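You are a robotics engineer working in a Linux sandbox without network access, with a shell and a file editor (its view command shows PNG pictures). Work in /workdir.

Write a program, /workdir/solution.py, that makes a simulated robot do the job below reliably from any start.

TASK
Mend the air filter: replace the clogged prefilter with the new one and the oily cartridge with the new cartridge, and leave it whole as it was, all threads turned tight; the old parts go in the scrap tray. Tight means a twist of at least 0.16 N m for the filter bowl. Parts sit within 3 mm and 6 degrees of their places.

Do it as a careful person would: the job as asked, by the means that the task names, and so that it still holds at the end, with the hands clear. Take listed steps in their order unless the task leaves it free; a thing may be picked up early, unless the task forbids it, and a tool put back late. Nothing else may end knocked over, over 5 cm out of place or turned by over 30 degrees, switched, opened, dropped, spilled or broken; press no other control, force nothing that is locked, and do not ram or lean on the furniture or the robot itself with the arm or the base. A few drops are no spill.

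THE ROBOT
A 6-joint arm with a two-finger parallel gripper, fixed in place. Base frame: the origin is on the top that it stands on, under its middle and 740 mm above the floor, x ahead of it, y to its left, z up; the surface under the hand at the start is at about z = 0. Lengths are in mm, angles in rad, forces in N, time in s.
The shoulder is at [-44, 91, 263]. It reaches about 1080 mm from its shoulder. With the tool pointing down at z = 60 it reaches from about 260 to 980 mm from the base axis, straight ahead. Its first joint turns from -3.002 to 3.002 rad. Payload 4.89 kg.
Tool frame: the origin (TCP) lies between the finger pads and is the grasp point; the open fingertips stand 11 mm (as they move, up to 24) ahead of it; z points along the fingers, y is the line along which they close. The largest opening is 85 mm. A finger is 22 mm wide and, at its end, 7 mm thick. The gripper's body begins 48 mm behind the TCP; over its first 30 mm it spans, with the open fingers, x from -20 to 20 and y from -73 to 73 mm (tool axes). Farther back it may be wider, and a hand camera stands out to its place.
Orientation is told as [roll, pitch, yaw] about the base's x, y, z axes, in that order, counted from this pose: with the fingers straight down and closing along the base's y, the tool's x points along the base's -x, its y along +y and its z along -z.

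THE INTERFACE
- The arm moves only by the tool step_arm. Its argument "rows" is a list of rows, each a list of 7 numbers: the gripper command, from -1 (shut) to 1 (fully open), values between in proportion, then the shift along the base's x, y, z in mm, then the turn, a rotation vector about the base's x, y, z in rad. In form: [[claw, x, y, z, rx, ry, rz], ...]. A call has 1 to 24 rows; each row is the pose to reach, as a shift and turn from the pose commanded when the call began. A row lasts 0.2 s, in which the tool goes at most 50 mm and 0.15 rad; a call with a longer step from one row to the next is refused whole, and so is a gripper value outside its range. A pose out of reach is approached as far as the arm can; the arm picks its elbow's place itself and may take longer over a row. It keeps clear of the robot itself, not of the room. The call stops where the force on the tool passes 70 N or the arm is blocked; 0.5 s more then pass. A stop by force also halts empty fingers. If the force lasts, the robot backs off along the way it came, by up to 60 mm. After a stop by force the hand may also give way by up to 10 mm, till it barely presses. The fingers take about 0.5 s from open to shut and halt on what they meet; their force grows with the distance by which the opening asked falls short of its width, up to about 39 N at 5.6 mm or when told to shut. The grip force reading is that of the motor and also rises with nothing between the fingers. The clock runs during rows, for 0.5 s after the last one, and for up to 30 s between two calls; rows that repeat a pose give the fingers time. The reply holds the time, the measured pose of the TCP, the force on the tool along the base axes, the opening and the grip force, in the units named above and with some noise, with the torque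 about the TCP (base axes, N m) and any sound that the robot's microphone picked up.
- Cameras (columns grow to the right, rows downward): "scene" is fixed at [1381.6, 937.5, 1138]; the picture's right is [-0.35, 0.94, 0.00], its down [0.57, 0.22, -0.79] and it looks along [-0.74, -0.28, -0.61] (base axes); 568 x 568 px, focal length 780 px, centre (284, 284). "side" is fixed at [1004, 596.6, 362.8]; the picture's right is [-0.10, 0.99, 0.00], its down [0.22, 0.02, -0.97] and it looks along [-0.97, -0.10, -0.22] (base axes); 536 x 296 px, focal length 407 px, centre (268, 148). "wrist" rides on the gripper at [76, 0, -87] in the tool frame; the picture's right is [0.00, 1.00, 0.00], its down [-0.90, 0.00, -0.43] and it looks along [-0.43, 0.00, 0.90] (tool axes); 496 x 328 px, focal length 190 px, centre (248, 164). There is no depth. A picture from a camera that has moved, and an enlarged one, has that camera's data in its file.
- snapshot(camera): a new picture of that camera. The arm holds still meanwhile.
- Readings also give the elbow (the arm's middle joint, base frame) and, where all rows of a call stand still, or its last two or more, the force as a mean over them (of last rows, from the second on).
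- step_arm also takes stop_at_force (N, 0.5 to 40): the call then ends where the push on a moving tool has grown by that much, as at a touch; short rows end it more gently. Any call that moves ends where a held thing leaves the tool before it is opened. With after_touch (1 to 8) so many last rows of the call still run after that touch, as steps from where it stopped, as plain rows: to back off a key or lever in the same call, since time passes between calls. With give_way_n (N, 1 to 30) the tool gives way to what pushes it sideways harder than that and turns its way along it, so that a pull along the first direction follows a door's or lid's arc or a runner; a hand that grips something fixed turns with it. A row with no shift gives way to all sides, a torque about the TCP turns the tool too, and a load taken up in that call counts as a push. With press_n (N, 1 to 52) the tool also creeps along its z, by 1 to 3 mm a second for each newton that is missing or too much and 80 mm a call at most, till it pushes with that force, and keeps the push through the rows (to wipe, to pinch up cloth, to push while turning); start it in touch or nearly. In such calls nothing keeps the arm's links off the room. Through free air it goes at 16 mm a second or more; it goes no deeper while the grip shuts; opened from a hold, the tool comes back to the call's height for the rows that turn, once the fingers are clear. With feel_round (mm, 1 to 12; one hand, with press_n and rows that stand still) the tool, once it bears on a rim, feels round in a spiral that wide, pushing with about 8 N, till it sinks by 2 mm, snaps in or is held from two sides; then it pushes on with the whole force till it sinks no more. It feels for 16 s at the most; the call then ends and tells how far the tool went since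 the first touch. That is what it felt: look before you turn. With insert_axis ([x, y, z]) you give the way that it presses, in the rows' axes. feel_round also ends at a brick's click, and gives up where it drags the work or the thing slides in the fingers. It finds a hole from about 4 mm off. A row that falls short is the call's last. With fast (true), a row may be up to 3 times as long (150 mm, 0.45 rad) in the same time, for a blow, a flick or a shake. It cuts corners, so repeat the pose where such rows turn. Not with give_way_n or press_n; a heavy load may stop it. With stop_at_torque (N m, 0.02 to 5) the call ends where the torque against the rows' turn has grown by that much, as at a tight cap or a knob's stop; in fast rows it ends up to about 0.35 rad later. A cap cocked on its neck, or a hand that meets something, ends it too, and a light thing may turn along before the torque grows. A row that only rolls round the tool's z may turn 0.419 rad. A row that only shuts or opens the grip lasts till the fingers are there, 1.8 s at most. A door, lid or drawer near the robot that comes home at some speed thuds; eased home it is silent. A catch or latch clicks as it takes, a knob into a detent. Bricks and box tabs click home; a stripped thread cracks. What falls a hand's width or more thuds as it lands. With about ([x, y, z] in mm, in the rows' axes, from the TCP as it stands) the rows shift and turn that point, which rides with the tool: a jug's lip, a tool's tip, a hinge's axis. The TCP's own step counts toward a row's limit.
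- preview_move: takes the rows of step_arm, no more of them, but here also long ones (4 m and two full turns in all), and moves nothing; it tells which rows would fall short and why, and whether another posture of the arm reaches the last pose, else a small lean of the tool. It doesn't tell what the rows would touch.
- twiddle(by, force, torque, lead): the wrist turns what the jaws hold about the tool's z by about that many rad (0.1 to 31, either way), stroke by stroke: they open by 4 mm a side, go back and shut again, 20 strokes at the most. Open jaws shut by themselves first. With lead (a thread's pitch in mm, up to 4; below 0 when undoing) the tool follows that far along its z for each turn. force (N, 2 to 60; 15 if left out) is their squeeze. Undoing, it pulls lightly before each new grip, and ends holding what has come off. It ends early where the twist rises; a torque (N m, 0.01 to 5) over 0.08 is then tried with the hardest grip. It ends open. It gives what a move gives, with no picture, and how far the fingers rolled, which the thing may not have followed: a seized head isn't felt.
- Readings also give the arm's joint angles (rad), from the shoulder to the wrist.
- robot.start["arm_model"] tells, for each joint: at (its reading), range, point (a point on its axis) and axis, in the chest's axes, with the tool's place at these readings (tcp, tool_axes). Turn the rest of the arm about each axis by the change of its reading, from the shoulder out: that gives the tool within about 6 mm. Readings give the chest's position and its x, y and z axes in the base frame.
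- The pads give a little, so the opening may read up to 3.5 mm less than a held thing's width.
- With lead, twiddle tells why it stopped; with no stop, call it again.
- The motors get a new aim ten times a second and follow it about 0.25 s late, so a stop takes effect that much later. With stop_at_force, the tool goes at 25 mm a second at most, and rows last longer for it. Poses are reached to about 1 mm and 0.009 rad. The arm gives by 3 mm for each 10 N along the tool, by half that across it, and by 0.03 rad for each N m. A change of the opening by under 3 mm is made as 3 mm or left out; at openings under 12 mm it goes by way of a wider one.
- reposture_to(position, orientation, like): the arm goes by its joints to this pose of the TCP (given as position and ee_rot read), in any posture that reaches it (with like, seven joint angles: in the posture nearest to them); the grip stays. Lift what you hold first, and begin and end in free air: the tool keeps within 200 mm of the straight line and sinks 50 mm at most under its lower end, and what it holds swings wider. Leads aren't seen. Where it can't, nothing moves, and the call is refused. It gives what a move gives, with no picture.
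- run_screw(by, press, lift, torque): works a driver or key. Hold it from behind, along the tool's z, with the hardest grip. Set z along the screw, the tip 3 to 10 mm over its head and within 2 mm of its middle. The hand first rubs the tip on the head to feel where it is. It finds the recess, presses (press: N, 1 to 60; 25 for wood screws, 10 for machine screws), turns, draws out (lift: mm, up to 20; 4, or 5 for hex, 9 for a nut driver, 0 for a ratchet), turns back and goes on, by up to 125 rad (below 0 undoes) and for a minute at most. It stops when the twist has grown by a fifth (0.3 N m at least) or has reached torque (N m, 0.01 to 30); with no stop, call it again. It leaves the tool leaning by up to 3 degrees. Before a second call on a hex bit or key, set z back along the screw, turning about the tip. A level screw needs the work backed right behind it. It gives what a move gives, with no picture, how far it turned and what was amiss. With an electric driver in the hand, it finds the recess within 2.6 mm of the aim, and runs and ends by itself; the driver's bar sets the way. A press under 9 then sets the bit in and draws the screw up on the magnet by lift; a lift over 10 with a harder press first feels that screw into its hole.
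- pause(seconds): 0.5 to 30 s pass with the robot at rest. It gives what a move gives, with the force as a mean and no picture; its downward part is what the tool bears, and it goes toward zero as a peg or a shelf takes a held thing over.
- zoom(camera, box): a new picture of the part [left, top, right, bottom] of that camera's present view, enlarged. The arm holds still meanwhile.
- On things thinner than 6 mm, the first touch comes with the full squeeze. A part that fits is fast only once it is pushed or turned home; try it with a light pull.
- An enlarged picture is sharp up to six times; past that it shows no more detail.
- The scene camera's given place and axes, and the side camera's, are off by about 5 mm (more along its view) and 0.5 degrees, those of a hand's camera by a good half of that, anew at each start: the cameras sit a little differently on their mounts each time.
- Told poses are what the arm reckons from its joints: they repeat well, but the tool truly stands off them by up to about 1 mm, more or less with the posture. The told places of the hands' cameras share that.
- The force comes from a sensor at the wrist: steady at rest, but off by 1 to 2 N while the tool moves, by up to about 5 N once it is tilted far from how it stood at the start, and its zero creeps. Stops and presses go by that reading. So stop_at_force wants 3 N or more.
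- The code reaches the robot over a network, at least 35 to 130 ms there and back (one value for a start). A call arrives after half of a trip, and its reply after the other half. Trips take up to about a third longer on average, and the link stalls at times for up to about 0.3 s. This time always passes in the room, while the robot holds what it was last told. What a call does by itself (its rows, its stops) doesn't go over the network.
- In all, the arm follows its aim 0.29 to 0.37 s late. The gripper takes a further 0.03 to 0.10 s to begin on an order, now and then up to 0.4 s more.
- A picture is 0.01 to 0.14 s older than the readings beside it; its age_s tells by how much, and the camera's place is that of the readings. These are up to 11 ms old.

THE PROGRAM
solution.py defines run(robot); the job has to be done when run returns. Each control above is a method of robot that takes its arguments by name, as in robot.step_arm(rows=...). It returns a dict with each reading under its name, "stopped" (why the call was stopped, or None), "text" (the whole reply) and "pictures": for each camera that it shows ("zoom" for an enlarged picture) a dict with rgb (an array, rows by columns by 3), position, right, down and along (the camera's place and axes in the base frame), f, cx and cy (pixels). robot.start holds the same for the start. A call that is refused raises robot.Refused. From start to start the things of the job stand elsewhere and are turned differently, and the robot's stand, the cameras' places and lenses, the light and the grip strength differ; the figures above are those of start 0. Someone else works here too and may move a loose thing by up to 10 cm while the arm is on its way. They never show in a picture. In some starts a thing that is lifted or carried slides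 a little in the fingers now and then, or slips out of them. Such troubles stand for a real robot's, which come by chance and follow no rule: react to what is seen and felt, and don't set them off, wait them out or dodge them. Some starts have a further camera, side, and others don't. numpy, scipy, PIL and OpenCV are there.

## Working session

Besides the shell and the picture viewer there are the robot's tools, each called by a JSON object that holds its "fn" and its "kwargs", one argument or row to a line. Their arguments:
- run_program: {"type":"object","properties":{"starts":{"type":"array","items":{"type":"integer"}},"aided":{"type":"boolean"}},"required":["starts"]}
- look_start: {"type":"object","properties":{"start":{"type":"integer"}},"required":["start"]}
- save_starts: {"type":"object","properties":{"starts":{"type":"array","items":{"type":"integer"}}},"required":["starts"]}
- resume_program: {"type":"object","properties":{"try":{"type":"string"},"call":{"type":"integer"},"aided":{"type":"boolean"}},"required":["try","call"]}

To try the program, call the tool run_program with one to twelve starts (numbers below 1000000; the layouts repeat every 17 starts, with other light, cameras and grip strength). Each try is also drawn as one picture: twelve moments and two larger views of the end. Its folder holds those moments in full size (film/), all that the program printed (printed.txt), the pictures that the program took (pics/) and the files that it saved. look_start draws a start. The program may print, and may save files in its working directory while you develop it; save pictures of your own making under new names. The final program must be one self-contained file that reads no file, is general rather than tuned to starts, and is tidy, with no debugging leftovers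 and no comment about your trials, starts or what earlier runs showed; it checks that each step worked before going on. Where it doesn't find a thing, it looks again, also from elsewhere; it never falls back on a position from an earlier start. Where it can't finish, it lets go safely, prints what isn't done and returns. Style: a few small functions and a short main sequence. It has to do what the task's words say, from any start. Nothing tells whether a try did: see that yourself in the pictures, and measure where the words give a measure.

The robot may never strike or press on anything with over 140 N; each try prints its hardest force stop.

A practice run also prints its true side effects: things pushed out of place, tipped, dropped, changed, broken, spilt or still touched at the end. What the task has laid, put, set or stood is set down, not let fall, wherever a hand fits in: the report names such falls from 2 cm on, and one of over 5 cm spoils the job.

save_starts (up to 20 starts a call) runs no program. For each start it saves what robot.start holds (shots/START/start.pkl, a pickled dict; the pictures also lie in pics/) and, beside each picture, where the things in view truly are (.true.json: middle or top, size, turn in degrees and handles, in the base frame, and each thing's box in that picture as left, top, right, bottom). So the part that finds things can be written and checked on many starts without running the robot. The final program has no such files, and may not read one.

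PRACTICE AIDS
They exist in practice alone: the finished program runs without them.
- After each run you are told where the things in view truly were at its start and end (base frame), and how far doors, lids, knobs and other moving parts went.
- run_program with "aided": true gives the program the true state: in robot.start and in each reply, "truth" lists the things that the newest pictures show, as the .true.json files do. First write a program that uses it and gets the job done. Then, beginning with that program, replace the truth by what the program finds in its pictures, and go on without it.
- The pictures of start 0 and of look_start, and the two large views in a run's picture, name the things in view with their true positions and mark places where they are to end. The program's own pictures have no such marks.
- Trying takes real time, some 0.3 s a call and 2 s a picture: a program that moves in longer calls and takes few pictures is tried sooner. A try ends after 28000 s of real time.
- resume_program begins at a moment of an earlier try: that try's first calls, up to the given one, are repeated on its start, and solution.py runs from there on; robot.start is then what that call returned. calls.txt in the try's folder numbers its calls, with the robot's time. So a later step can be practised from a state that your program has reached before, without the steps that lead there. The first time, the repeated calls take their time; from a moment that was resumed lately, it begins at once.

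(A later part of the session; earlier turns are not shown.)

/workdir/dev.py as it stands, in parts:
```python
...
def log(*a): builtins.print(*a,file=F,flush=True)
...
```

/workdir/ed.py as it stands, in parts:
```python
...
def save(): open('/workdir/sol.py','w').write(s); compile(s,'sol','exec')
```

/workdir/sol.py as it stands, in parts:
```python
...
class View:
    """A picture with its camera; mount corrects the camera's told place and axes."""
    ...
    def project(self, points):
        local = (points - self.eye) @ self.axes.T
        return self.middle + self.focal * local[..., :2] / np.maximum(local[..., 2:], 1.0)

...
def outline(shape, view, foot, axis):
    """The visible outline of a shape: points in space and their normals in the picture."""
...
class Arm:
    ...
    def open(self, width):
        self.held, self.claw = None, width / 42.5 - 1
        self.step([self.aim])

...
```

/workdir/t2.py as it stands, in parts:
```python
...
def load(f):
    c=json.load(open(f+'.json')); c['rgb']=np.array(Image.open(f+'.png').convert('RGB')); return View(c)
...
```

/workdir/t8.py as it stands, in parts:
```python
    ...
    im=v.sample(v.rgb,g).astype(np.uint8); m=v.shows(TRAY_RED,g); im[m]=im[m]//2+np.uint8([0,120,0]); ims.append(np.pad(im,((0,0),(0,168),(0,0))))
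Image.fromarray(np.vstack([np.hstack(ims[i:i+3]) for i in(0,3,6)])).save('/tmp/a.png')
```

```bash
cd /workdir && cat > show.py <<'E'
import sys,pickle; from sol import *
from PIL import Image
L={r['n']:r for r in pickle.load(open(f'runs/{sys.argv[1]}/log.pkl','rb'))}; ims=[]
for n in sys.argv[2:]:
    r=L[int(n)]; im=np.ascontiguousarray(r['pic']['rgb'][:328,:496].copy())
    if 'shape' in r:
        v=View(r['pic'],r['mount'],r['board']); ax=r['args'][0][0] if r['args'][0] else r['args'][1].get('axis',UP)
        for q in v.project(outline(r['shape'],v,r['foot'],ax)[0]).round().astype(int):
            if 0<=q[0]<496 and 0<=q[1]<328: im[q[1],q[0]]=(0,255,0)
    cv2.putText(im,n+' %.2f'%r.get('score',0),(5,15),0,.5,(255,255,0)); ims.append(im)
c=min(3,len(ims)); ims+=[ims[0]*0]*(-len(ims)%c)
Image.fromarray(np.vstack([np.hstack(ims[i:i+c]) for i in range(0,len(ims),c)])).save('/tmp/a.png')
E
grep -E '^(14[6-9]|15[0-9]) ' runs/017_start4/out.txt | grep -v ' M '| cut -c1-190;  grep -E '^(16[0-9]|17[0-9]|18[0-5]) ' runs/017_start10/out.txt | grep -v ' M '| cut -c1-190; python3 show.py 017_start10 162 $(grep -E '^(1[78][0-9]) S' runs/017_start10/out.txt | cut -d' ' -f1 | tail -2)
```

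```text
148 S mount>fetch>take_from_bench>confirm>sight_part foot [ 39.31 429.4    6.  ] moved [ 0.3 -0.6] score 0.48 ('baffle', array([ 0.31, -0.6 ]), 0)
150 S mount>fetch>take_from_bench>confirm>sight_part foot [ 37.26 427.25   6.  ] moved [-2.05 -2.15] score 0.02 ('baffle', array([ -8.74, -58.75]), 0)
150 SAY Trying again: the baffle is not where it was.
154 P mount>fetch>search>overviews>look_down_on>snapshot
155 S mount>fetch>search>sight_part foot [ 45.71 486.25   6.  ] moved [-1.3   0.25] score 0.50 ('baffle', array([-0.29,  0.25]), 0)
159 S mount>fetch>take_from_bench>confirm>sight_part foot [ 45.51 485.8    6.  ] moved [-0.2  -0.45] score 0.42 ('baffle', array([-0.49, -0.2 ]), 0)
162 S mount>fetch>take_from_bench>confirm>sight_part foot [ 393.02 -330.5     6.  ] moved [ 0.75 -1.35] score 0.71 ('filter bowl', array([ 0.02, -0.5 ]), 0)
162 SAY Trying again: the bowl is not where it was.
166 P mount>fetch>search>overviews>look_down_on>snapshot
167 S mount>fetch>search>sight_part foot [ 433.62 -213.95    6.  ] moved [-2.65  1.2 ] score 0.14 ('new prefilter', array([41.62,  0.05]), 0)
168 S mount>fetch>search>sight_part foot [ 393.47 -331.45    6.  ] moved [ 1.2 -2.3] score 0.69 ('filter bowl', array([ 0.47, -1.45]), 0)
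169 S mount>fetch>search>sight_part foot [ 267.57 -214.1     6.  ] moved [3.3  1.05] score 0.17 ('baffle', array([-40.43,  -1.1 ]), 0)
173 P mount>fetch>search>overviews>look_down_on>snapshot
174 S mount>fetch>search>sight_part foot [ 434.07 -212.7     6.  ] moved [-2.2   0.45] score 0.14 ('baffle', array([42.07,  0.3 ]), 0)
175 S mount>fetch>search>sight_part foot [ 739.72 -156.2     0.  ] moved [7.45 4.95] score 0.07 ('new cartridge', array([239.72, 179.8 ]), 0)
176 S mount>fetch>search>sight_part foot [ 273.57 -207.4     6.  ] moved [9.3  5.75] score 0.18 ('baffle', array([-34.43,   5.6 ]), 0)
177 S mount>fetch>search>sight_part foot [ 738.27 -204.8     0.  ] moved [ 6.   -1.65] score 0.08 ('new cartridge', array([238.27, 131.2 ]), 0)
180 P mount>fetch>search>overviews>look_down_on>snapshot
181 S mount>fetch>search>sight_part foot [ 271.97 -213.6     6.  ] moved [7.7  1.55] score 0.30 ('baffle', array([-36.03,  -0.6 ]), 0)
185 S mount>fetch>take_from_bench>confirm>sight_part foot [ 281.52 -202.05    6.  ] moved [ 9.55 11.55] score 0.18 ('baffle', array([-26.48,  10.95]), 0)
185 SAY Trying again: the bowl is not where it was.
```

View /tmp/a.png

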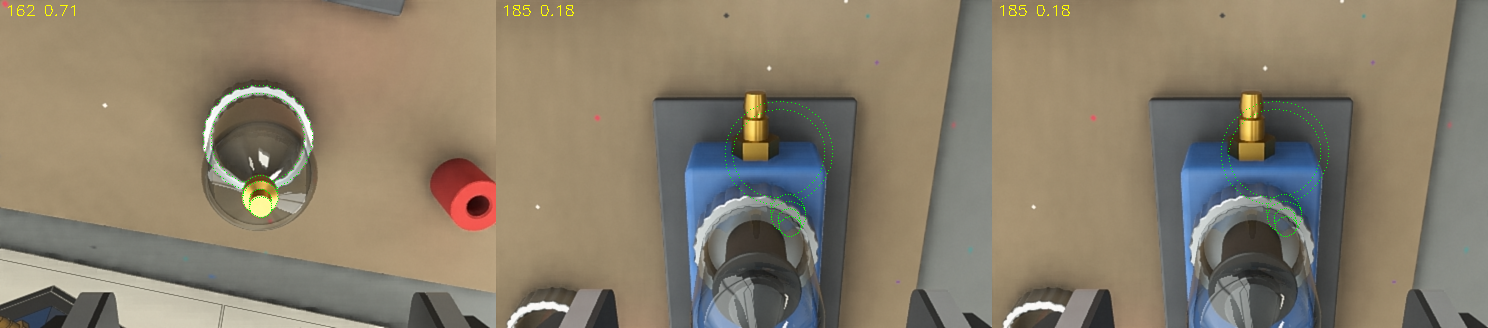

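```bash
cd /workdir && cat -n sol.py | sed -n 1,470p
```

```text
     1	"""Mend the air filter.
     2	
     3	At each of its two posts the bowl, the baffle and the old element are taken off, the old
     4	element goes in the scrap tray, and the post is rebuilt with the new element.
     5	Lengths are in mm, angles in rad, forces in N, twists in N m.
     6	"""
     7	import math
     8	from dataclasses import dataclass
     9	
    10	import cv2
    11	import numpy as np
    12	from scipy.optimize import least_squares
    13	from scipy.spatial.transform import Rotation
    14	
    15	UP = np.array([0.0, 0.0, 1.0])
    16	FLAT = np.array([1.0, 1.0, 0.0])
    17	
    18	BOARD_Z, TRAY_FLOOR_Z, TRAY_RIM_Z, BLOCK_Z = 6, 10, 34, 56
    19	CLEAR_Z = 165           # what is carried at this height passes over the bowls
    20	SURVEY_Z = 340
    21	FINGERTIPS = 24         # how far they stand ahead of the grasp point
    22	WRIST_LIMIT = 2.85
    23	POST_SPACING = 84
    24	THREAD_PITCH = 2
    25	TIGHT = 0.28
    26	SEEN = 0.3              # least outline score of a thing that is really there
    27	CELL = 2                # size of a map cell
    28	TRIES = 6
    29	YAWS = np.linspace(0, 2 * math.pi, 32, endpoint=False)
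    30	
    31	# Shapes are stacks of cylinders: (radius, bottom, top).
    32	BOSS = [(21, 56, 65)]
    33	POST = [(4.9, 65, 106.4), (3.75, 108, 108)]
    34	DRAIN = [(6.4, 80.6, 86.8), (3.9, 87.9, 95)]
    35	RING = [(26.4, 14.2, 14.2), (22.6, 14.2, 14.2)]
    36	BAFFLE = [(17.1, 0, 2), (10.35, 2, 13)]
    37	ELEMENT = [(13, 0, 34), (6.3, 34, 34)]
    38	
    39	# Colours are log ratios to the board's: (darkest, lightest, red/green, green/blue, tolerance).
    40	BOARD_RGB = np.array([145.0, 128.0, 101.0])
    41	TAN = (-0.5, 0.3, 0.0, 0.0, 0.11)
    42	GREY = (-0.3, 0.25, -0.15, -0.2, 0.11)
    43	BLUE = (-0.9, 0.2, -0.43, -0.53, 0.2)
    44	TRAY_RED = (-1.3, 0.4, 0.72, -0.11, 0.33)
    45	RED = (-0.9, 0.1, 0.84, -0.12, 0.22)
    46	WHITE = (0.25, 1.0, -0.12, -0.14, 0.11)
    47	BROWN = (-0.9, -0.1, 0.3, 0.19, 0.15)
    48	BLACK = (-1.4, -0.5, -0.03, -0.16, 0.13)
    49	SLATE = (-1.2, -0.35, -0.13, -0.2, 0.11)
    50	BRASS = (-0.8, 0.6, 0.1, 0.55, 0.25)
    51	
    52	
    53	class Setback(Exception):
    54	    """A step did not work out and has to be tried again."""
    55	
    56	
    57	@dataclass(eq=False)
    58	class Part:
    59	    name: str
    60	    shape: list
    61	    colour: tuple
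    62	    patch: tuple                # radius and height of the patch that shows the colour
    63	    radius: float
    64	    height: float
    65	    seat: float                 # height of its foot when it is home on the post
    66	    grip: float                 # height of the grasp point over its foot
    67	    width: float                # between the fingers
    68	    rests: tuple                # how it can lie when fallen: (slope of its axis, height of its foot)
    69	    place: np.ndarray = None    # of its foot; None while that is not known
    70	    axis: np.ndarray = None     # from its foot to its top
    71	    on_post: bool = False
    72	
    73	    @property
    74	    def stands(self):
    75	        return self.axis[2] > 0.9
    76	
    77	
    78	@dataclass(eq=False)
    79	class Station:
    80	    post: np.ndarray
    81	    yaw: float                  # keeps the hand's camera on the side away from the other post
    82	    bowl: Part
    83	    baffle: Part
    84	    old: Part
    85	    new: Part
    86	
    87	
    88	def make_station(post, other_post, old, new):
    89	    def element(name, colour):
    90	        return Part(name, ELEMENT, colour, (13, 25), 13, 34, seat=65, grip=33, width=26, rests=((0, 13),))
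    91	
    92	    bowl = Part("bowl", DRAIN + RING, BRASS, (6, 88), 27, 95, seat=56, grip=58, width=46.5, rests=((-0.06, 27),))
    93	    baffle = Part("baffle", BAFFLE, SLATE, (15, 6), 17, 15, seat=99, grip=28, width=20.7, rests=())
    94	    station = Station(post, bearing(other_post - post), bowl, baffle, element(*old), element(*new))
    95	    station.bowl.on_post = station.baffle.on_post = station.old.on_post = True
    96	    return station
    97	
    98	
    99	# ---------------------------------------------------------------- geometry
   100	
   101	def wrap(angle):
   102	    return (angle + math.pi) % (2 * math.pi) - math.pi
   103	
   104	
   105	def bearing(vector):
   106	    return math.atan2(vector[1], vector[0])
   107	
   108	
   109	def heading(angle):
   110	    return np.array([math.cos(angle), math.sin(angle), 0.0])
   111	
   112	
   113	def apart(a, b):
   114	    """Distance in plan."""
   115	    return np.linalg.norm((a - b)[..., :2], axis=-1)
   116	
   117	
   118	def grid(centre, half, step):
   119	    """A level square of points round the centre."""
   120	    line = np.arange(-half, half + step / 2, step)
   121	    x, y = np.meshgrid(line, line)
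   122	    return centre + np.stack([x, y, 0 * x], axis=-1)
   123	
   124	
   125	def ring_mean(image, inner, outer):
   126	    """The mean of the image over a ring round each cell; radii in cells."""
   127	    distance = apart(grid(0 * UP, math.ceil(outer), 1), 0 * UP)
   128	    ring = ((distance >= inner) & (distance <= outer)).astype(np.float32)
   129	    return cv2.filter2D(image.astype(np.float32), -1, ring / ring.sum(), borderType=cv2.BORDER_CONSTANT)
   130	
   131	
   132	def patch_at(mask, weight):
   133	    """The connected patch of the mask that gathers the most weight."""
   134	    count, labels = cv2.connectedComponents(mask.astype(np.uint8))
   135	    sums = np.bincount(labels.ravel(), (weight * mask).ravel(), count)
   136	    return mask & (labels == sums.argmax())
   137	
   138	
   139	def rectangle(points):
   140	    """Centre, long axis and sides of the smallest rectangle round the points."""
   141	    centre, sides, degrees = cv2.minAreaRect(points[:, :2].astype(np.float32))
   142	    angle = math.radians(degrees + 90 * (sides[0] < sides[1]))
   143	    return np.array([*centre, 0.0]), heading(angle), sorted(sides, reverse=True)
   144	
   145	
   146	def attitude(pose):
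   147	    return Rotation.from_euler("xyz", pose[3:])
   148	
   149	
   150	def turn_between(start, end):
   151	    """The rotation vector from one pose to another; it may be longer than half a turn."""
   152	    *axis, cosine = (attitude(end) * attitude(start).inv()).as_quat()
   153	    sine = np.linalg.norm(axis)
   154	    return np.array(axis) * 2 * math.atan2(sine, cosine) / max(sine, 1e-9)
   155	
   156	
   157	def hand_pose(point, offset, yaw, lean=0.0):
   158	    """The pose that puts an offset, given in the hand's frame, at the point."""
   159	    pose = np.r_[point, 0, lean, yaw]
   160	    pose[:3] -= attitude(pose).apply(offset)
   161	    return pose
   162	
   163	
   164	def at_height(pose, z):
   165	    return np.r_[pose[:2], z, pose[3:]]
   166	
   167	
   168	def raised(shape, by):
   169	    return [(radius, bottom + by, top + by) for radius, bottom, top in shape]
   170	
   171	
   172	# ---------------------------------------------------------------- pictures
   173	
   174	class View:
   175	    """A picture with its camera; mount corrects the camera's told place and axes."""
   176	
   177	    def __init__(self, picture, mount, board_rgb):
   178	        self.rgb = picture["rgb"].astype(np.float32)
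   179	        self.focal = picture["f"]
   180	        self.middle = np.array([picture["cx"], picture["cy"]]) - 0.5
   181	        self.told_eye = np.array(picture["position"], float)
   182	        self.told_axes = np.array([picture[key] for key in ("right", "down", "along")], float)
   183	        self.board_rgb = board_rgb
   184	        self.slopes = {}
   185	        self.set_mount(mount)
   186	
   187	    def set_mount(self, mount):
   188	        self.eye = self.told_eye + mount[:3] @ self.told_axes
   189	        self.axes = Rotation.from_rotvec(mount[3:]).as_matrix() @ self.told_axes
   190	
   191	    def project(self, points):
   192	        local = (points - self.eye) @ self.axes.T
   193	        return self.middle + self.focal * local[..., :2] / np.maximum(local[..., 2:], 1.0)
   194	
   195	    def point_at(self, pixel, z):
   196	        ray = (pixel - self.middle) / self.focal @ self.axes[:2] + self.axes[2]
   197	        return self.eye + ray * (z - self.eye[2]) / ray[2]
   198	
   199	    def sample(self, image, points):
   200	        at = self.project(points).astype(np.float32)
   201	        return cv2.remap(image, at[..., 0], at[..., 1], cv2.INTER_LINEAR)
   202	
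   203	    def shows(self, colour, points):
   204	        """Which points of a 2-D array have this colour."""
   205	        darkest, lightest, red, yellow, tolerance = colour
   206	        tone = np.log((self.sample(self.rgb, points) + 8) / (self.board_rgb + 8))
   207	        light = tone.mean(axis=-1)
   208	        off = np.hypot(tone[..., 0] - tone[..., 1] - red, tone[..., 1] - tone[..., 2] - yellow)
   209	        return (darkest < light) & (light < lightest) & (off < tolerance)
   210	
   211	    def edges(self, points, normals, blur):
   212	        """How clearly (0 to 1) an edge with the given normal runs through each point."""
   213	        if blur not in self.slopes:
   214	            soft = cv2.GaussianBlur(self.rgb, (0, 0), blur)
   215	            self.slopes[blur] = [cv2.Sobel(soft, -1, i, 1 - i) * blur * 0.31 for i in (1, 0)]
   216	        gx, gy = (self.sample(slope, points) for slope in self.slopes[blur])
   217	        across = np.linalg.norm(gx * normals[:, :1] + gy * normals[:, 1:], axis=-1)
   218	        along = np.linalg.norm(gx * normals[:, 1:] - gy * normals[:, :1], axis=-1)
   219	        step = np.maximum(across - 0.7 * along, 0)
   220	        return step / (step + 30)
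   221	
   222	
   223	def contours(shape, eye):
   224	    """Points and tangents of the rims and flanks of an upright shape at the origin."""
   225	    points, tangents = [], []
   226	    distance = math.hypot(*eye[:2])
   227	    for radius, bottom, top in shape:
   228	        round_it = np.linspace(0, 2 * math.pi, int(24 + 2.5 * radius), endpoint=False)
   229	        for z in {bottom, top}:
   230	            points += [radius * heading(a) + z * UP for a in round_it]
   231	            tangents += [heading(a + math.pi / 2) for a in round_it]
   232	        if distance > radius and top > bottom:
   233	            count = int((top - bottom) * distance / math.hypot(distance, eye[2] - top) / 1.5) + 1
   234	            for side in (-1, 1):
   235	                flank = radius * heading(bearing(eye) + side * math.acos(radius / distance))
   236	                points += [flank + z * UP for z in np.linspace(bottom, top, count + 2)[1:-1]]
   237	                tangents += [UP] * count
   238	    return np.array(points), np.array(tangents)
   239	
   240	
   241	def hidden(shape, points, eye):
   242	    """Which points the shape itself hides from the eye."""
   243	    rays = eye - points
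   244	    nearest = -(points * rays * FLAT).sum(axis=1) / (rays * rays * FLAT).sum(axis=1)
   245	    covered = np.zeros(len(points), bool)
   246	    for radius, bottom, top in shape:
   247	        if top > bottom:
   248	            ends = (np.array([[bottom + 0.05], [top - 0.05]]) - points[:, 2]) / rays[:, 2]
   249	            enter, leave = np.sort(np.clip(ends, 0, 1), axis=0)
   250	            closest = points + np.clip(nearest, enter, leave)[:, None] * rays
   251	            covered |= (leave > enter) & (apart(closest, 0 * UP) < radius - 0.05)
   252	    return covered
   253	
   254	
   255	def outline(shape, view, foot, axis):
   256	    """The visible outline of a shape: points in space and their normals in the picture."""
   257	    side = np.cross(axis, UP) if abs(axis[2]) < 0.9 else np.cross([0, 1, 0], axis)
   258	    side = side / np.linalg.norm(side)
   259	    frame = np.array([side, np.cross(axis, side), axis])
   260	    eye = frame @ (view.eye - foot)
   261	    points, tangents = contours(shape, eye)
   262	    visible = ~hidden(shape, points, eye)
   263	    points, tangents = points[visible] @ frame + foot, tangents[visible] @ frame
   264	    runs = view.project(points + 0.1 * tangents) - view.project(points)
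   265	    runs /= np.linalg.norm(runs, axis=1, keepdims=True) + 1e-9
   266	    return points, runs[:, ::-1] * [1, -1]
   267	
   268	
   269	def fit(shape, view, foot, reach, axis=UP):
   270	    """Slide the shape at its height until its outline lies on edges; give its foot and score."""
   271	    scale = view.focal / np.linalg.norm(view.eye - foot - axis * shape[0][2])
   272	    for half, step in ((reach, 0.7), (1.2, 0.2), (0.25, 0.05)):
   273	        shifts = grid(0 * UP, half, step).reshape(-1, 1, 3)
   274	        points, normals = outline(shape, view, foot, axis)
   275	        blur = round(max(1.2, 0.7 * step * scale), 1)
   276	        scores = view.edges(points + shifts, normals, blur).mean(axis=1)
   277	        foot = foot + shifts[scores.argmax(), 0]
   278	    return foot, scores.max()
   279	
   280	
   281	def spot_head(view):
   282	    """The middle of a blue block with board all round it, or None."""
   283	    step = 5
   284	    points = grid(0 * UP, 1000, step)
   285	    blue = ring_mean(view.shows(BLUE, points + 40 * UP), 0, 70 / step)
   286	    tan = ring_mean(view.shows(TAN[:4] + (0.15,), points + BOARD_Z * UP), 90 / step, 140 / step)
   287	    score = blue * tan
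   288	    return points[score > 0.8 * score.max()].mean(axis=0) if score.max() > 0.06 else None
   289	
   290	
   291	def fit_mount(views, posts):
   292	    """Find the camera's mount and the posts' places that agree best with the bowls' drains."""
   293	    def unpack(values):
   294	        return values[:6], np.c_[values[6:].reshape(2, 2), np.zeros(2)]
   295	
   296	    def misfit(values):
   297	        mount, places = unpack(values)
   298	        for view in views:
   299	            view.set_mount(mount)
   300	        errors = [(view.point_at(pixel, height) - places[i])[:2] for view, i, pixel in sightings]
   301	        return np.concatenate(errors + [0.05 * mount[:3], 30 * mount[3:]])
   302	
   303	    height = BLOCK_Z + 88
   304	    values = np.r_[np.zeros(6), posts[:, :2].ravel()]
   305	    scales = [1] * 3 + [0.01] * 3 + [1] * 4
   306	    for reach in (11, 3):
   307	        sightings = [(view, i, view.project(fit(DRAIN, view, post + BLOCK_Z * UP, reach)[0] + 88 * UP))
   308	                     for view in views for i, post in enumerate(unpack(values)[1])]
   309	        values = least_squares(misfit, values, loss="soft_l1", f_scale=0.3, x_scale=scales).x
   310	        error = np.abs(misfit(values)[:-6]).mean()
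   311	    return (*unpack(values), error)
   312	
   313	
   314	# ---------------------------------------------------------------- the arm
   315	
   316	class Arm:
   317	    """Moves the hand. A pose is x, y, z, roll, lean, yaw; aim is the one last commanded.
   318	
   319	    In the hand's frame z runs back from the fingers, they close along y, and the camera is at -x.
   320	    """
   321	
   322	    def __init__(self, robot):
   323	        self.robot, self.state = robot, robot.start
   324	        self.aim = np.r_[self.state["position"], self.state["ee_rot"]]
   325	        self.claw = 1.0
   326	        self.held = None
   327	        self.grasp = None       # the held part's foot in the hand's frame
   328	        self.lean = 0.0         # the lean at which the held part is upright
   329	
   330	    @property
   331	    def position(self):
   332	        return np.array(self.state["position"], float)
   333	
   334	    @property
   335	    def pose(self):
   336	        return np.r_[self.position, self.aim[3:] + wrap(self.state["ee_rot"] - self.aim[3:])]
   337	
   338	    @property
   339	    def wrist(self):
   340	        return self.state["joint angles"][-1]
   341	
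   342	    @property
   343	    def lift(self):
   344	        """The upward force on the hand."""
   345	        return self.state["force"][2]
   346	
   347	    def to_hand(self, point):
   348	        return attitude(self.pose).inv().apply(point - self.position)
   349	
   350	    def rows(self, poses):
   351	        return [np.r_[self.claw, pose[:3] - self.aim[:3], turn_between(self.aim, pose)].tolist() for pose in poses]
   352	
   353	    def step(self, poses, **options):
   354	        """One call through these poses; tells whether it ran to its end."""
   355	        self.state = self.robot.step_arm(rows=self.rows(poses), **options)
   356	        stopped = self.state["stopped"]
   357	        short = any(key.startswith("out of reach") for key in self.state)
   358	        self.aim = self.pose if short or (stopped and not options) else poses[-1].copy()
   359	        if stopped or "press_n" in options:
   360	            self.aim[2] = self.position[2]
   361	        if self.held and self.state["grip_width"] < self.held.width - 6:
   362	            part, self.held = self.held, None
   363	            part.place, part.on_post = None, False
   364	            raise Setback(f"the {part.name} slipped out of the fingers")
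   365	        if short:
   366	            raise Setback("the arm cannot reach that far")
   367	        return not stopped
   368	
   369	    def move(self, way, speed=40, **options):
   370	        """Change the pose by so much, at most speed a row; tells whether the hand got there."""
   371	        way = np.array(way, float)
   372	        count = math.ceil(max(np.linalg.norm(way[:3]) / speed, np.linalg.norm(way[3:]) / 0.14, 1))
   373	        poses = self.aim + np.outer(np.r_[1:count + 1, count] / count, way)
   374	        return all(self.step(poses[first:first + 20], **options) for first in range(0, count + 1, 20))
   375	
   376	    def wrist_for(self, pose):
   377	        """About what the last joint's angle would be in that pose."""
   378	        return wrap(self.wrist + bearing(pose) - bearing(self.aim) - pose[5] + self.aim[5])
   379	
   380	    def way_to(self, pose):
   381	        """The change of pose that leads there, turning the way that the wrist allows."""
   382	        wrist = np.clip(self.wrist_for(pose), -WRIST_LIMIT - 0.1, WRIST_LIMIT + 0.1)
   383	        return np.r_[(pose - self.aim)[:5], self.wrist + wrap(bearing(pose) - bearing(self.aim)) - wrist]
   384	
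   385	    def can_reach(self, pose):
   386	        """Whether the hand can travel over that pose and go down to it."""
   387	        way = self.way_to(pose)
   388	        over = np.r_[way[:2], self.clear_height(pose) - self.aim[2], way[3:]]
   389	        ways = [over * share for share in (0.25, 0.5, 0.75, 1)] + [way]
   390	        return "every row is in reach" in self.robot.preview_move(rows=self.rows(self.aim + ways))
   391	
   392	    def go(self, pose, speed=40):
   393	        """Move through free air."""
   394	        if not self.move(self.way_to(pose), speed):
   395	            raise Setback(f"the arm was stopped ({self.state['stopped']})")
   396	        error = self.pose - self.aim
   397	        self.aim += error * (0.3 if np.linalg.norm(error[:3]) < 1.3 else 1.0)
   398	
   399	    def clear_height(self, pose):
   400	        """How high the hand travels to that pose: over everything on the board."""
   401	        if max(abs(pose[4]), abs(self.aim[4])) > 0.3:
   402	            return SURVEY_Z
   403	        return CLEAR_Z + (self.held.grip if self.held else FINGERTIPS)
   404	
   405	    def rise(self, z=0):
   406	        z = max(z, self.clear_height(self.aim))
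   407	        if self.aim[2] < z - 2:
   408	            self.go(at_height(self.aim, z), speed=20)
   409	
   410	    def travel(self, pose):
   411	        """Go over a pose at a safe height, or to it if it is higher."""
   412	        z = max(pose[2], self.clear_height(pose))
   413	        self.rise(z)
   414	        self.go(at_height(pose, z))
   415	
   416	    def touch(self, lowest, speed=2.5, force=4):
   417	        """Lower the hand to that height; tells whether it met something on the way."""
   418	        return not self.move([0, 0, lowest - self.aim[2], 0, 0, 0], speed, stop_at_force=force)
   419	
   420	    def press(self, force, rows):
   421	        self.step([self.aim] * rows, press_n=force)
   422	
   423	    def open(self, width):
   424	        self.held, self.claw = None, width / 42.5 - 1
   425	        self.step([self.aim])
   426	
   427	    def close_on(self, part):
   428	        self.claw = -1.0
   429	        self.step([self.aim])
   430	        if abs(self.state["grip_width"] - part.width) > 4:
   431	            self.open(part.width + 16)
   432	            raise Setback(f"the fingers missed the {part.name}")
   433	        self.held, self.grasp, self.lean = part, -part.grip * UP, 0.0
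   434	
   435	    def screw(self, angle):
   436	        """Turn what is held along its thread; a positive angle undoes it."""
   437	        if not self.move([0, 0, THREAD_PITCH * angle / (2 * math.pi), 0, 0, angle]):
   438	            raise Setback("the bowl is jammed")
   439	
   440	    def rewind(self, wrist):
   441	        """Turn the hand on the spot until its last joint has this angle."""
   442	        if not self.move([0, 0, 0, 0, 0, self.wrist - wrist]):
   443	            raise Setback("the hand cannot turn")
   444	
   445	
   446	# ---------------------------------------------------------------- what is where
   447	
   448	class Bench:
   449	    """Looks at the work and keeps what is known about it."""
   450	
   451	    def __init__(self, robot):
   452	        self.robot, self.arm = robot, Arm(robot)
   453	        self.mount, self.board_rgb = np.zeros(6), BOARD_RGB
   454	        self.lens = self.view(robot.start["pictures"]["wrist"])
   455	        self.lens_pose = self.arm.pose
   456	        self.stations = []
   457	        self.centre = self.along = None     # of the filter head
   458	        self.cells = self.free = self.board = self.tray = None
   459	
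   460	    def view(self, picture):
   461	        return View(picture, self.mount, self.board_rgb)
   462	
   463	    def snapshot(self, camera="wrist"):
   464	        return self.view(self.robot.snapshot(camera=camera)["pictures"][camera])
   465	
   466	    def close_up(self, point, half):
   467	        """An enlarged picture from the hand that shows half mm round the point."""
   468	        point = self.lens_pose[:3] + attitude(self.lens_pose).apply(self.arm.to_hand(point))
   469	        size = np.array(self.lens.rgb.shape[1::-1])
   470	        depth = (point - self.lens.eye) @ self.lens.axes[2]
```

```bash
cd /workdir && cat -n sol.py | sed -n 470,1000p
```

```text
   470	        depth = (point - self.lens.eye) @ self.lens.axes[2]
   471	        box = size * np.clip(half * self.lens.focal / depth / size[1], 1 / 12, 1 / 2)
   472	        middle = np.clip(self.lens.project(point), box, size - box)
   473	        corners = np.r_[middle - box, middle + box].astype(int).tolist()
   474	        return self.view(self.robot.zoom(camera="wrist", box=corners)["pictures"]["zoom"])
   475	
   476	    def sight(self, shape, foot, reach, axis=UP):
   477	        """Look for a shape near that place; gives its foot, its score and the picture."""
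   478	        radii, bottoms, tops = np.array(shape).T
   479	        low, high = bottoms.min(), tops.max()
   480	        view = self.close_up(foot + (low + high) / 2 * axis, radii.max() + 0.3 * (high - low) + reach + 6)
   481	        return (*fit(shape, view, foot, reach, axis), view)
   482	
   483	    def guesses_at_head(self):
   484	        """Places where the head seems to be, from the fixed cameras first and then from the hand."""
   485	        cameras = [name for name in ("scene", "side", "wrist") if name in self.robot.start["pictures"]]
   486	        start = self.arm.pose
   487	        for swing in (0, 0.4, -0.4, 0.8, -0.8):
   488	            if swing:
   489	                self.look_down_on(Rotation.from_rotvec(swing * UP).apply(start[:3]), start[5] + swing)
   490	            for camera in cameras:
   491	                guess = spot_head(self.snapshot(camera))
   492	                if guess is not None:
   493	                    yield guess
   494	
   495	    def look_down_on(self, point, yaw):
   496	        """A picture with the hand's camera high above the point, if the arm gets there."""
   497	        pose = hand_pose(point * FLAT + SURVEY_Z * UP, [-76, 0, 0], yaw)
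   498	        self.arm.rise(SURVEY_Z)
   499	        if self.arm.can_reach(pose):
   500	            self.arm.travel(pose)
   501	        return self.snapshot()
   502	
   503	    def measure_block(self, guess):
   504	        """Set the head's middle and long axis from its blue block; tells whether it is there."""
   505	        view = self.look_down_on(guess, self.arm.aim[5])
   506	        points = grid(guess * FLAT + BLOCK_Z * UP, 150, CELL)
   507	        blue = view.shows(BLUE, points)
   508	        blue &= ring_mean(blue, 0, 2) > 0.5
   509	        blue &= patch_at(ring_mean(blue, 0, 26 / CELL) > 0.01, blue / (50 + apart(points, guess)))
   510	        if blue.sum() * CELL ** 2 < 1500:
   511	            return False
   512	        self.centre, self.along, (length, width) = rectangle(points[blue])
   513	        return 100 < length < 185 and 40 < width < 100
   514	
   515	    def find_head(self):
   516	        """Find the head, calibrate the hand's camera on it and tell its two posts apart."""
   517	        for guess in self.guesses_at_head():
   518	            if not (self.measure_block(guess) and self.measure_block(self.centre)):
   519	                continue
   520	            yaw = bearing(self.along * np.sign(self.along @ self.centre))
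   521	            views = []
   522	            for z, turn in ((260, -1.57), (190, -1.57), (190, 0), (260, 0), (260, 1.57), (190, 1.57)):
   523	                self.arm.travel(hand_pose(self.centre, -z * UP, yaw + turn))
   524	                views.append(self.close_up(self.centre + 115 * UP, 70))
   525	            posts = self.centre + np.outer([-0.5, 0.5], POST_SPACING * self.along)
   526	            mount, posts, error = fit_mount(views, posts)
   527	            if error < 0.5 and abs(apart(*posts) - POST_SPACING) < 2:
   528	                break
   529	        else:
   530	            raise Setback("the filter head was not found")
   531	        self.mount, self.centre = mount, posts.mean(axis=0)
   532	        around = grid(self.centre + BOARD_Z * UP, 130, 10)
   533	        high = self.look_down_on(self.centre, self.arm.aim[5])
   534	        self.board_rgb = np.median(high.sample(high.rgb, around)[high.shows(TAN[:4] + (0.15,), around)], axis=0)
   535	        brown = [sum(view.shows(BROWN, grid(post + 80 * UP, 14, 1)).sum() for view in views) for post in posts]
   536	        first, second = posts[np.argsort(brown)[::-1]]
   537	        self.stations = [make_station(first, second, ("clogged prefilter", BROWN), ("new prefilter", WHITE)),
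   538	                         make_station(second, first, ("oily cartridge", BLACK), ("new cartridge", RED))]
   539	
   540	    def overviews(self):
   541	        """Pictures of the whole board from ever more places."""
   542	        across = [bearing(self.along) + turn for turn in (1.57, -1.57)]
   543	        for shift in (0, -170, 170):
   544	            for yaw in sorted(across, key=lambda a: abs(wrap(a - self.arm.aim[5]))):
   545	                yield self.look_down_on(self.centre + shift * self.along, yaw)
   546	
   547	    def survey(self):
   548	        """Map the board, the free room on it and the scrap tray."""
   549	        self.cells = grid(self.centre, 500, CELL)
   550	        near_head = apart(self.cells, self.centre) < 130
   551	        bare = np.zeros(near_head.shape, bool)
   552	        tray = np.zeros(near_head.shape, bool)
   553	        for count, view in enumerate(self.overviews()):
   554	            bare |= ring_mean(view.shows(TAN, self.cells + BOARD_Z * UP), 0, 2) > 0.5
   555	            tray = max(tray, patch_at(view.shows(TRAY_RED, self.cells + TRAY_RIM_Z * UP), 1.0), key=np.sum)
   556	            if count and tray.sum() * CELL ** 2 > 7000:
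   557	                break
   558	        else:
   559	            raise Setback("the scrap tray was not found")
   560	        self.free = patch_at(bare, near_head)
   561	        self.board, self.tray = rectangle(self.cells[self.free]), rectangle(self.cells[tray])
   562	
   563	    @staticmethod
   564	    def outside(box, points):
   565	        """How far the points lie outside a rectangle; below 0 inside it."""
   566	        centre, along, (length, width) = box
   567	        offset = (points - centre) * FLAT
   568	        return np.maximum(np.abs(offset @ along) - length / 2, np.abs(offset @ np.cross(UP, along)) - width / 2)
   569	
   570	    def floor_at(self, point):
   571	        if self.outside(self.tray, point) < 0:
   572	            return TRAY_FLOOR_Z
   573	        return BOARD_Z if self.outside(self.board, point) < 0 else 0
   574	
   575	    def parts(self):
   576	        return [part for s in self.stations for part in (s.bowl, s.baffle, s.old, s.new)]
   577	
   578	    def room(self, points, but):
   579	        """The level distance from each point to the nearest thing that stands as high."""
   580	        z = points[..., 2]
   581	        gaps = [np.where(z < top + 8, gap, np.inf) for gap, top in (
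   582	            (self.outside((self.centre, self.along, (170, 100)), points), 14),
   583	            (self.outside((self.centre, self.along, (206, 56)), points), BLOCK_Z),
   584	            (np.abs(self.outside(self.tray, points)) - 4, TRAY_RIM_Z))]
   585	        pillars = [(s.post, 27, s.bowl.seat + s.bowl.height if s.bowl.on_post else 114) for s in self.stations]
   586	        pillars += [(p.place + share * p.height * p.axis, p.radius, p.place[2] + p.height) for p in self.parts()
   587	                    if p is not but and p.place is not None and not p.on_post for share in (0.2, 0.8)]
   588	        gaps += [np.where(z < top + 8, apart(points, place) - radius, np.inf) for place, radius, top in pillars]
   589	        gaps.append(20 + 0.5 * z - self.outside(self.board, points))    # things stand round the board
   590	        return np.min(gaps, axis=0)
   591	
   592	    def best_pose(self, part, poses):
   593	        """Of these poses, one in reach with room for fingers, knuckles, camera and wrist."""
   594	        half = part.width / 2 + 10
   595	        hand = np.array([(x, side * y, z) for side in (-1, 1) for x, y, z in (
   596	            (-11, half + 10, -FINGERTIPS), (11, half + 10, -FINGERTIPS), (0, half + 20, 15), (0, half + 32, 32),
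   597	            (-50, 20, 65), (-95, 20, 65), (35, 35, 100), (45, 45, 170), (55, 55, 240))])
   598	
   599	        def room(pose):
   600	            return self.room(pose[:3] + attitude(pose).apply(hand), part).min()
   601	
   602	        def merit(pose):
   603	            return min(room(pose), 25) - abs(self.arm.wrist_for(pose)) - 60 * abs(pose[4])
   604	
   605	        for pose in sorted(poses, key=merit, reverse=True):
   606	            if room(pose) > -8 and abs(self.arm.wrist_for(pose)) < WRIST_LIMIT and self.arm.can_reach(pose):
   607	                return pose
   608	        return None
   609	
   610	    def free_spot(self, part, near):
   611	        """A place on the board with room all round, not far from near."""
   612	        bare = cv2.distanceTransform(self.free.astype(np.uint8), cv2.DIST_L2, 5) * CELL
   613	        cells = self.cells + BOARD_Z * UP
   614	        merit = np.minimum(np.minimum(bare + 10, self.room(cells, part)), 65) - 0.06 * apart(cells, near)
   615	        return cells.reshape(-1, 3)[np.where(bare > part.radius + 5, merit, -np.inf).argmax()]
   616	
   617	    def candidates(self, view, part):
   618	        """Places where a patch of the part's colour has bare ground round it, the best first."""
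   619	        radius, height = part.patch
   620	        points = self.cells + (BOARD_Z + height) * UP
   621	        ground = view.shows(TAN, points) | view.shows(GREY, points)
   622	        score = (ring_mean(view.shows(part.colour, points), 0, radius / CELL)
   623	                 * ring_mean(ground, (radius + 8) / CELL, (radius + 20) / CELL)
   624	                 * np.exp(-np.maximum(self.outside(self.board, points), 0) / 150))
   625	        score[self.outside((self.centre, self.along, (170, 60)), points) < 0] = 0
   626	        for _ in range(4):
   627	            if score.max() > 0.12:
   628	                point = self.cells.reshape(-1, 3)[score.argmax()]
   629	                score[apart(points, point) < 25] = 0
   630	                yield point + self.floor_at(point) * UP
   631	
   632	    def sight_part(self, part, foot, reach):
   633	        """The part's foot if it stands near that place, else None."""
   634	        foot, score, view = self.sight(part.shape, foot, reach)
   635	        radius, height = part.patch
   636	        colour = view.shows(part.colour, grid(foot + height * UP, 0.7 * radius, 1)).mean()
   637	        return foot if score > SEEN and colour > 0.3 else None
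   638	
   639	    def confirm(self, part, reach):
   640	        """Measure a loose part's place anew from where the hand is."""
   641	        part.place = self.sight_part(part, part.place, reach)
   642	        if part.place is None:
   643	            raise Setback(f"the {part.name} is not where it was")
   644	
   645	    def search(self, part):
   646	        """Find a loose part anywhere round the head."""
   647	        for view in self.overviews():
   648	            for guess in self.candidates(view, part):
   649	                part.place, part.axis = self.sight_part(part, guess, 8), UP
   650	                if part.place is not None:
   651	                    return
   652	        raise Setback(f"the {part.name} was not found")
   653	
   654	    def sight_post(self, station):
   655	        """Go over a post and measure its place by what is on it."""
   656	        if station.bowl.on_post:
   657	            shape = raised(DRAIN + RING, station.bowl.seat)
   658	        else:
   659	            shape = BOSS + sum((raised(p.shape, p.seat) for p in (station.old, station.new, station.baffle)
   660	                                if p.on_post), []) + ([] if station.baffle.on_post else POST)
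   661	        for _ in range(2):
   662	            self.arm.travel(hand_pose(station.post, 0 * UP, station.yaw))
   663	            post, score, _ = self.sight(shape, station.post, 8)
   664	            if score > SEEN:
   665	                station.post = post
   666	                return
   667	            self.follow_head()
   668	        raise Setback("the post does not look as it should")
   669	
   670	    def follow_head(self):
   671	        """Find the posts afresh after the head has shifted."""
   672	        if self.measure_block(self.centre):
   673	            for station in self.stations:
   674	                inward = self.along * np.sign(self.along @ heading(station.yaw))
   675	                station.post, station.yaw = self.centre - POST_SPACING / 2 * inward, bearing(inward)
   676	
   677	    def sight_held(self):
   678	        """The upright held part's foot in the hand's frame, and its score."""
   679	        arm = self.arm
   680	        foot, score, _ = self.sight(arm.held.shape, arm.position + attitude(arm.pose).apply(arm.grasp), 4)
   681	        return arm.to_hand(foot), score
   682	
   683	
   684	# ---------------------------------------------------------------- taking and setting down
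   685	
   686	def pull_test(arm, slack):
   687	    """Lift a little; tells whether what is held comes along. If not, the hand goes back."""
   688	    start = arm.aim[2]
   689	    for _ in range(3):
   690	        arm.move([0, 0, 1.5, 0, 0, 0])
   691	        if slack - arm.lift > 4:
   692	            arm.move([0, 0, start - arm.aim[2], 0, 0, 0])
   693	            return False
   694	    return True
   695	
   696	
   697	def unscrew(arm, bowl):
   698	    for _ in range(TRIES):
   699	        arm.open(bowl.width + 12)
   700	        arm.rewind(WRIST_LIMIT)
   701	        slack = arm.lift
   702	        arm.close_on(bowl)
   703	        arm.screw(arm.wrist + WRIST_LIMIT)
   704	        if pull_test(arm, slack):
   705	            return
   706	    raise Setback("the bowl does not come off")
   707	
   708	
   709	def pull_off(arm, part):
   710	    """Draw a part up until it gives way, without lifting the head."""
   711	    slack = arm.lift
   712	    arm.close_on(part)
   713	    start = arm.position[2]
   714	    for _ in range(9):
   715	        arm.move([0, 0, 2, 0, 0, 0], speed=1)
   716	        if arm.position[2] > start + 5:
   717	            break
   718	    if slack - arm.lift > 4:
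   719	        arm.move([0, 0, start - arm.aim[2], 0, 0, 0], speed=2)
   720	        raise Setback(f"the {part.name} does not come off")
   721	
   722	
   723	def take_from_post(bench, station, part):
   724	    arm = bench.arm
   725	    arm.rise()
   726	    arm.open(part.width + 20)
   727	    bench.sight_post(station)
   728	    arm.go(hand_pose(station.post, -(part.seat + part.height + FINGERTIPS + 4) * UP, station.yaw))
   729	    if arm.touch(part.seat + part.grip, speed=5, force=8):
   730	        raise Setback(f"the fingers met something beside the {part.name}")
   731	    (unscrew if part is station.bowl else pull_off)(arm, part)
   732	    part.on_post = False
   733	
   734	
   735	def take_from_bench(bench, part):
   736	    """Grip a standing part, with a small lean if the arm needs one to reach it."""
   737	    arm = bench.arm
   738	    arm.rise()
   739	    arm.open(part.width + 20)
   740	    pose = bench.best_pose(part, [hand_pose(part.place + 8 * UP, (8 - part.grip) * UP, yaw, lean)
   741	                                  for yaw in YAWS for lean in (0, -0.25, 0.25)])
   742	    if pose is None:
   743	        raise Setback(f"the hand cannot get at the {part.name}")
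   744	    offset = pose[:3] - part.place
   745	    arm.travel(pose)
   746	    for reach, above in ((12, part.height + FINGERTIPS + 12 - part.grip), (3, None)):
   747	        bench.confirm(part, reach)
   748	        pose[:3] = part.place + offset
   749	        arm.go(at_height(pose, arm.aim[2] if above is None else pose[2] + above))
   750	    foot, part.place = part.place, None
   751	    if arm.touch(pose[2], speed=5, force=8):
   752	        raise Setback(f"the fingers met something beside the {part.name}")
   753	    arm.close_on(part)
   754	    arm.grasp, arm.lean = arm.to_hand(foot), pose[4]
   755	
   756	
   757	def fetch(bench, station, part):
   758	    """Get the part into the hand, wherever it is."""
   759	    if part.on_post:
   760	        return take_from_post(bench, station, part)
   761	    if part.place is None:
   762	        bench.search(part)
   763	    return take_from_bench(bench, part)
   764	
   765	
   766	def set_down(arm, spot, pose):
   767	    """Stand the held part at the spot, by touch, and draw the hand clear."""
   768	    part = arm.held
   769	    arm.go(at_height(pose, pose[2] + 22))
   770	    if not arm.touch(pose[2] - 14):
   771	        raise Setback(f"there is no floor under the {part.name}")
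   772	    arm.open(part.width + 16)
   773	    part.place, part.axis = spot, UP
   774	    arm.rise()
   775	
   776	
   777	def pose_over(bench, spot, floor_colour):
   778	    """Carry the held part over a spot; gives the pose that stands it there, if the spot is bare."""
   779	    arm, part = bench.arm, bench.arm.held
   780	    pose = bench.best_pose(part, [hand_pose(spot, arm.grasp, yaw, arm.lean) for yaw in YAWS])
   781	    if pose is None:
   782	        return None
   783	    arm.travel(pose)
   784	    bare = bench.snapshot().shows(floor_colour, grid(spot, part.radius, CELL)).mean() > 0.9
   785	    return pose if bare else None
   786	
   787	
   788	def park(bench, near):
   789	    """Stand the held part on a bare piece of the board."""
   790	    for _ in range(TRIES):
   791	        spot = bench.free_spot(bench.arm.held, near)
   792	        pose = pose_over(bench, spot, TAN)
   793	        if pose is not None:
   794	            return set_down(bench.arm, spot, pose)
   795	        bench.free[apart(bench.cells, spot) < 20] = False
   796	    raise Setback(f"there is no room for the {bench.arm.held.name}")
   797	
   798	
   799	# ---------------------------------------------------------------- the steps of the job
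   800	
   801	def put_aside(bench, station, part):
   802	    if bench.arm.held is not part:
   803	        fetch(bench, station, part)
   804	    park(bench, station.post)
   805	
   806	
   807	def scrap(bench, station, part):
   808	    if bench.arm.held is not part:
   809	        fetch(bench, station, part)
   810	    centre, along, _ = bench.tray
   811	    for shift in (-22, 22, 0):
   812	        spot = centre + shift * along + TRAY_FLOOR_Z * UP
   813	        if all(apart(spot, p.place) > 35 for p in bench.parts() if p.place is not None and p is not part):
   814	            pose = pose_over(bench, spot, TRAY_RED)
   815	            if pose is not None:
   816	                return set_down(bench.arm, spot, pose)
   817	    bench.survey()
   818	    raise Setback("found no room in the scrap tray")
   819	
   820	
   821	def slide_on(arm, element):
   822	    home = element.seat + element.grip
   823	    if not arm.touch(home - 5, force=5) or arm.position[2] > home + 25:
   824	        raise Setback(f"the {element.name} missed the post")
   825	    if arm.position[2] > home + 2:
   826	        arm.press(15, rows=10)
   827	        arm.press(2, rows=5)
   828	    if abs(arm.position[2] - home) > 2.5:
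   829	        raise Setback(f"the {element.name} does not go home")
   830	
   831	
   832	def snap_on(arm, baffle):
   833	    home = baffle.seat + baffle.grip
   834	    if not arm.touch(home - 3, speed=1.5) or arm.position[2] > home + 4.5:
   835	        raise Setback("the baffle missed the post")
   836	    for force in (30, 42):
   837	        arm.press(force, rows=10)
   838	        snapped = "snap" in str(arm.state.get("heard"))
   839	        arm.press(2, rows=5)
   840	        if snapped or arm.position[2] < home:
   841	            return
   842	    raise Setback("the baffle does not snap on")
   843	
   844	
   845	def screw_on(arm, bowl):
   846	    home, slack = bowl.seat + bowl.grip, arm.state["torque"][2]
   847	    if not arm.touch(home, speed=1.5) or arm.position[2] > home + 8:
   848	        raise Setback("the bowl missed its thread")
   849	    bowl.on_post = True
   850	    turned = twist = 0
   851	    while twist < TIGHT and turned < 25:
   852	        angle = 0.3 if twist < 0.1 else 0.04
   853	        if arm.wrist + angle > WRIST_LIMIT:
   854	            arm.open(bowl.width + 12)
   855	            arm.rewind(-WRIST_LIMIT)
   856	            slack = arm.state["torque"][2]
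   857	            arm.close_on(bowl)
   858	        arm.screw(-angle)
   859	        turned += angle
   860	        twist = max(twist, arm.state["torque"][2] - slack)
   861	    if twist < TIGHT or turned < 10:
   862	        raise Setback("the bowl does not screw down")
   863	
   864	
   865	def mount(bench, station, part):
   866	    """Fetch a part, line it up with the post and fit it."""
   867	    arm = bench.arm
   868	    if arm.held is part or part.on_post:
   869	        put_aside(bench, station, part)
   870	    fetch(bench, station, part)
   871	    if arm.lean:
   872	        put_aside(bench, station, part)
   873	        fetch(bench, station, part)
   874	    gripped, clarity = bench.sight_held()
   875	    bench.sight_post(station)
   876	    arm.grasp, score = bench.sight_held()
   877	    if apart(arm.grasp, gripped) > 1.2 or apart(gripped, 0 * UP) > 2.5 or score < max(0.5 * clarity, 0.2):
   878	        raise Setback(f"the {part.name} sits askew in the fingers")
   879	    if part is station.bowl:
   880	        arm.rewind(-WRIST_LIMIT)
   881	    arm.go(hand_pose(station.post + 118 * UP, arm.grasp, arm.aim[5]))
   882	    if part is station.bowl:
   883	        screw_on(arm, part)
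   884	    else:
   885	        (snap_on if part is station.baffle else slide_on)(arm, part)
   886	    arm.open(part.width + 14)
   887	    part.on_post = True
   888	    arm.rise()
   889	
   890	
   891	def look_round(bench):
   892	    bench.survey()
   893	    for station in bench.stations:
   894	        if not station.new.on_post:
   895	            bench.search(station.new)
   896	
   897	
   898	def attempt(step, bench, *arguments):
   899	    """Run a step, and again after each setback, up to TRIES times."""
   900	    for tries_left in reversed(range(TRIES)):
   901	        try:
   902	            return step(bench, *arguments)
   903	        except Setback as setback:
   904	            held = bench.arm.held
   905	            if held and held.on_post:
   906	                bench.arm.open(held.width + 12)
   907	            if not tries_left:
   908	                raise
   909	            print(f"Trying again: {setback}.")
   910	
   911	
   912	def let_go(bench):
   913	    """Stand whatever is held on the board and take the hand out of the way."""
   914	    try:
   915	        if bench.arm.held:
   916	            park(bench, bench.centre)
   917	        bench.arm.rise()
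   918	    except (Setback, bench.robot.Refused) as problem:
   919	        print(f"The hand could not be cleared: {problem}.")
   920	
   921	
   922	def run(robot):
   923	    bench = Bench(robot)
   924	    to_do = ["replace the prefilter", "replace the cartridge"]
   925	    try:
   926	        bench.find_head()
   927	        for station in bench.stations:
   928	            attempt(look_round, bench)
   929	            attempt(put_aside, bench, station, station.bowl)
   930	            attempt(put_aside, bench, station, station.baffle)
   931	            attempt(scrap, bench, station, station.old)
   932	            for part in (station.new, station.baffle, station.bowl):
   933	                attempt(mount, bench, station, part)
   934	            to_do.pop(0)
   935	        bench.arm.rise(SURVEY_Z)
   936	    except (Setback, robot.Refused) as problem:
   937	        let_go(bench)
   938	        print(f"Stopped, because {problem}. Not done: {', '.join(to_do)}.")
```

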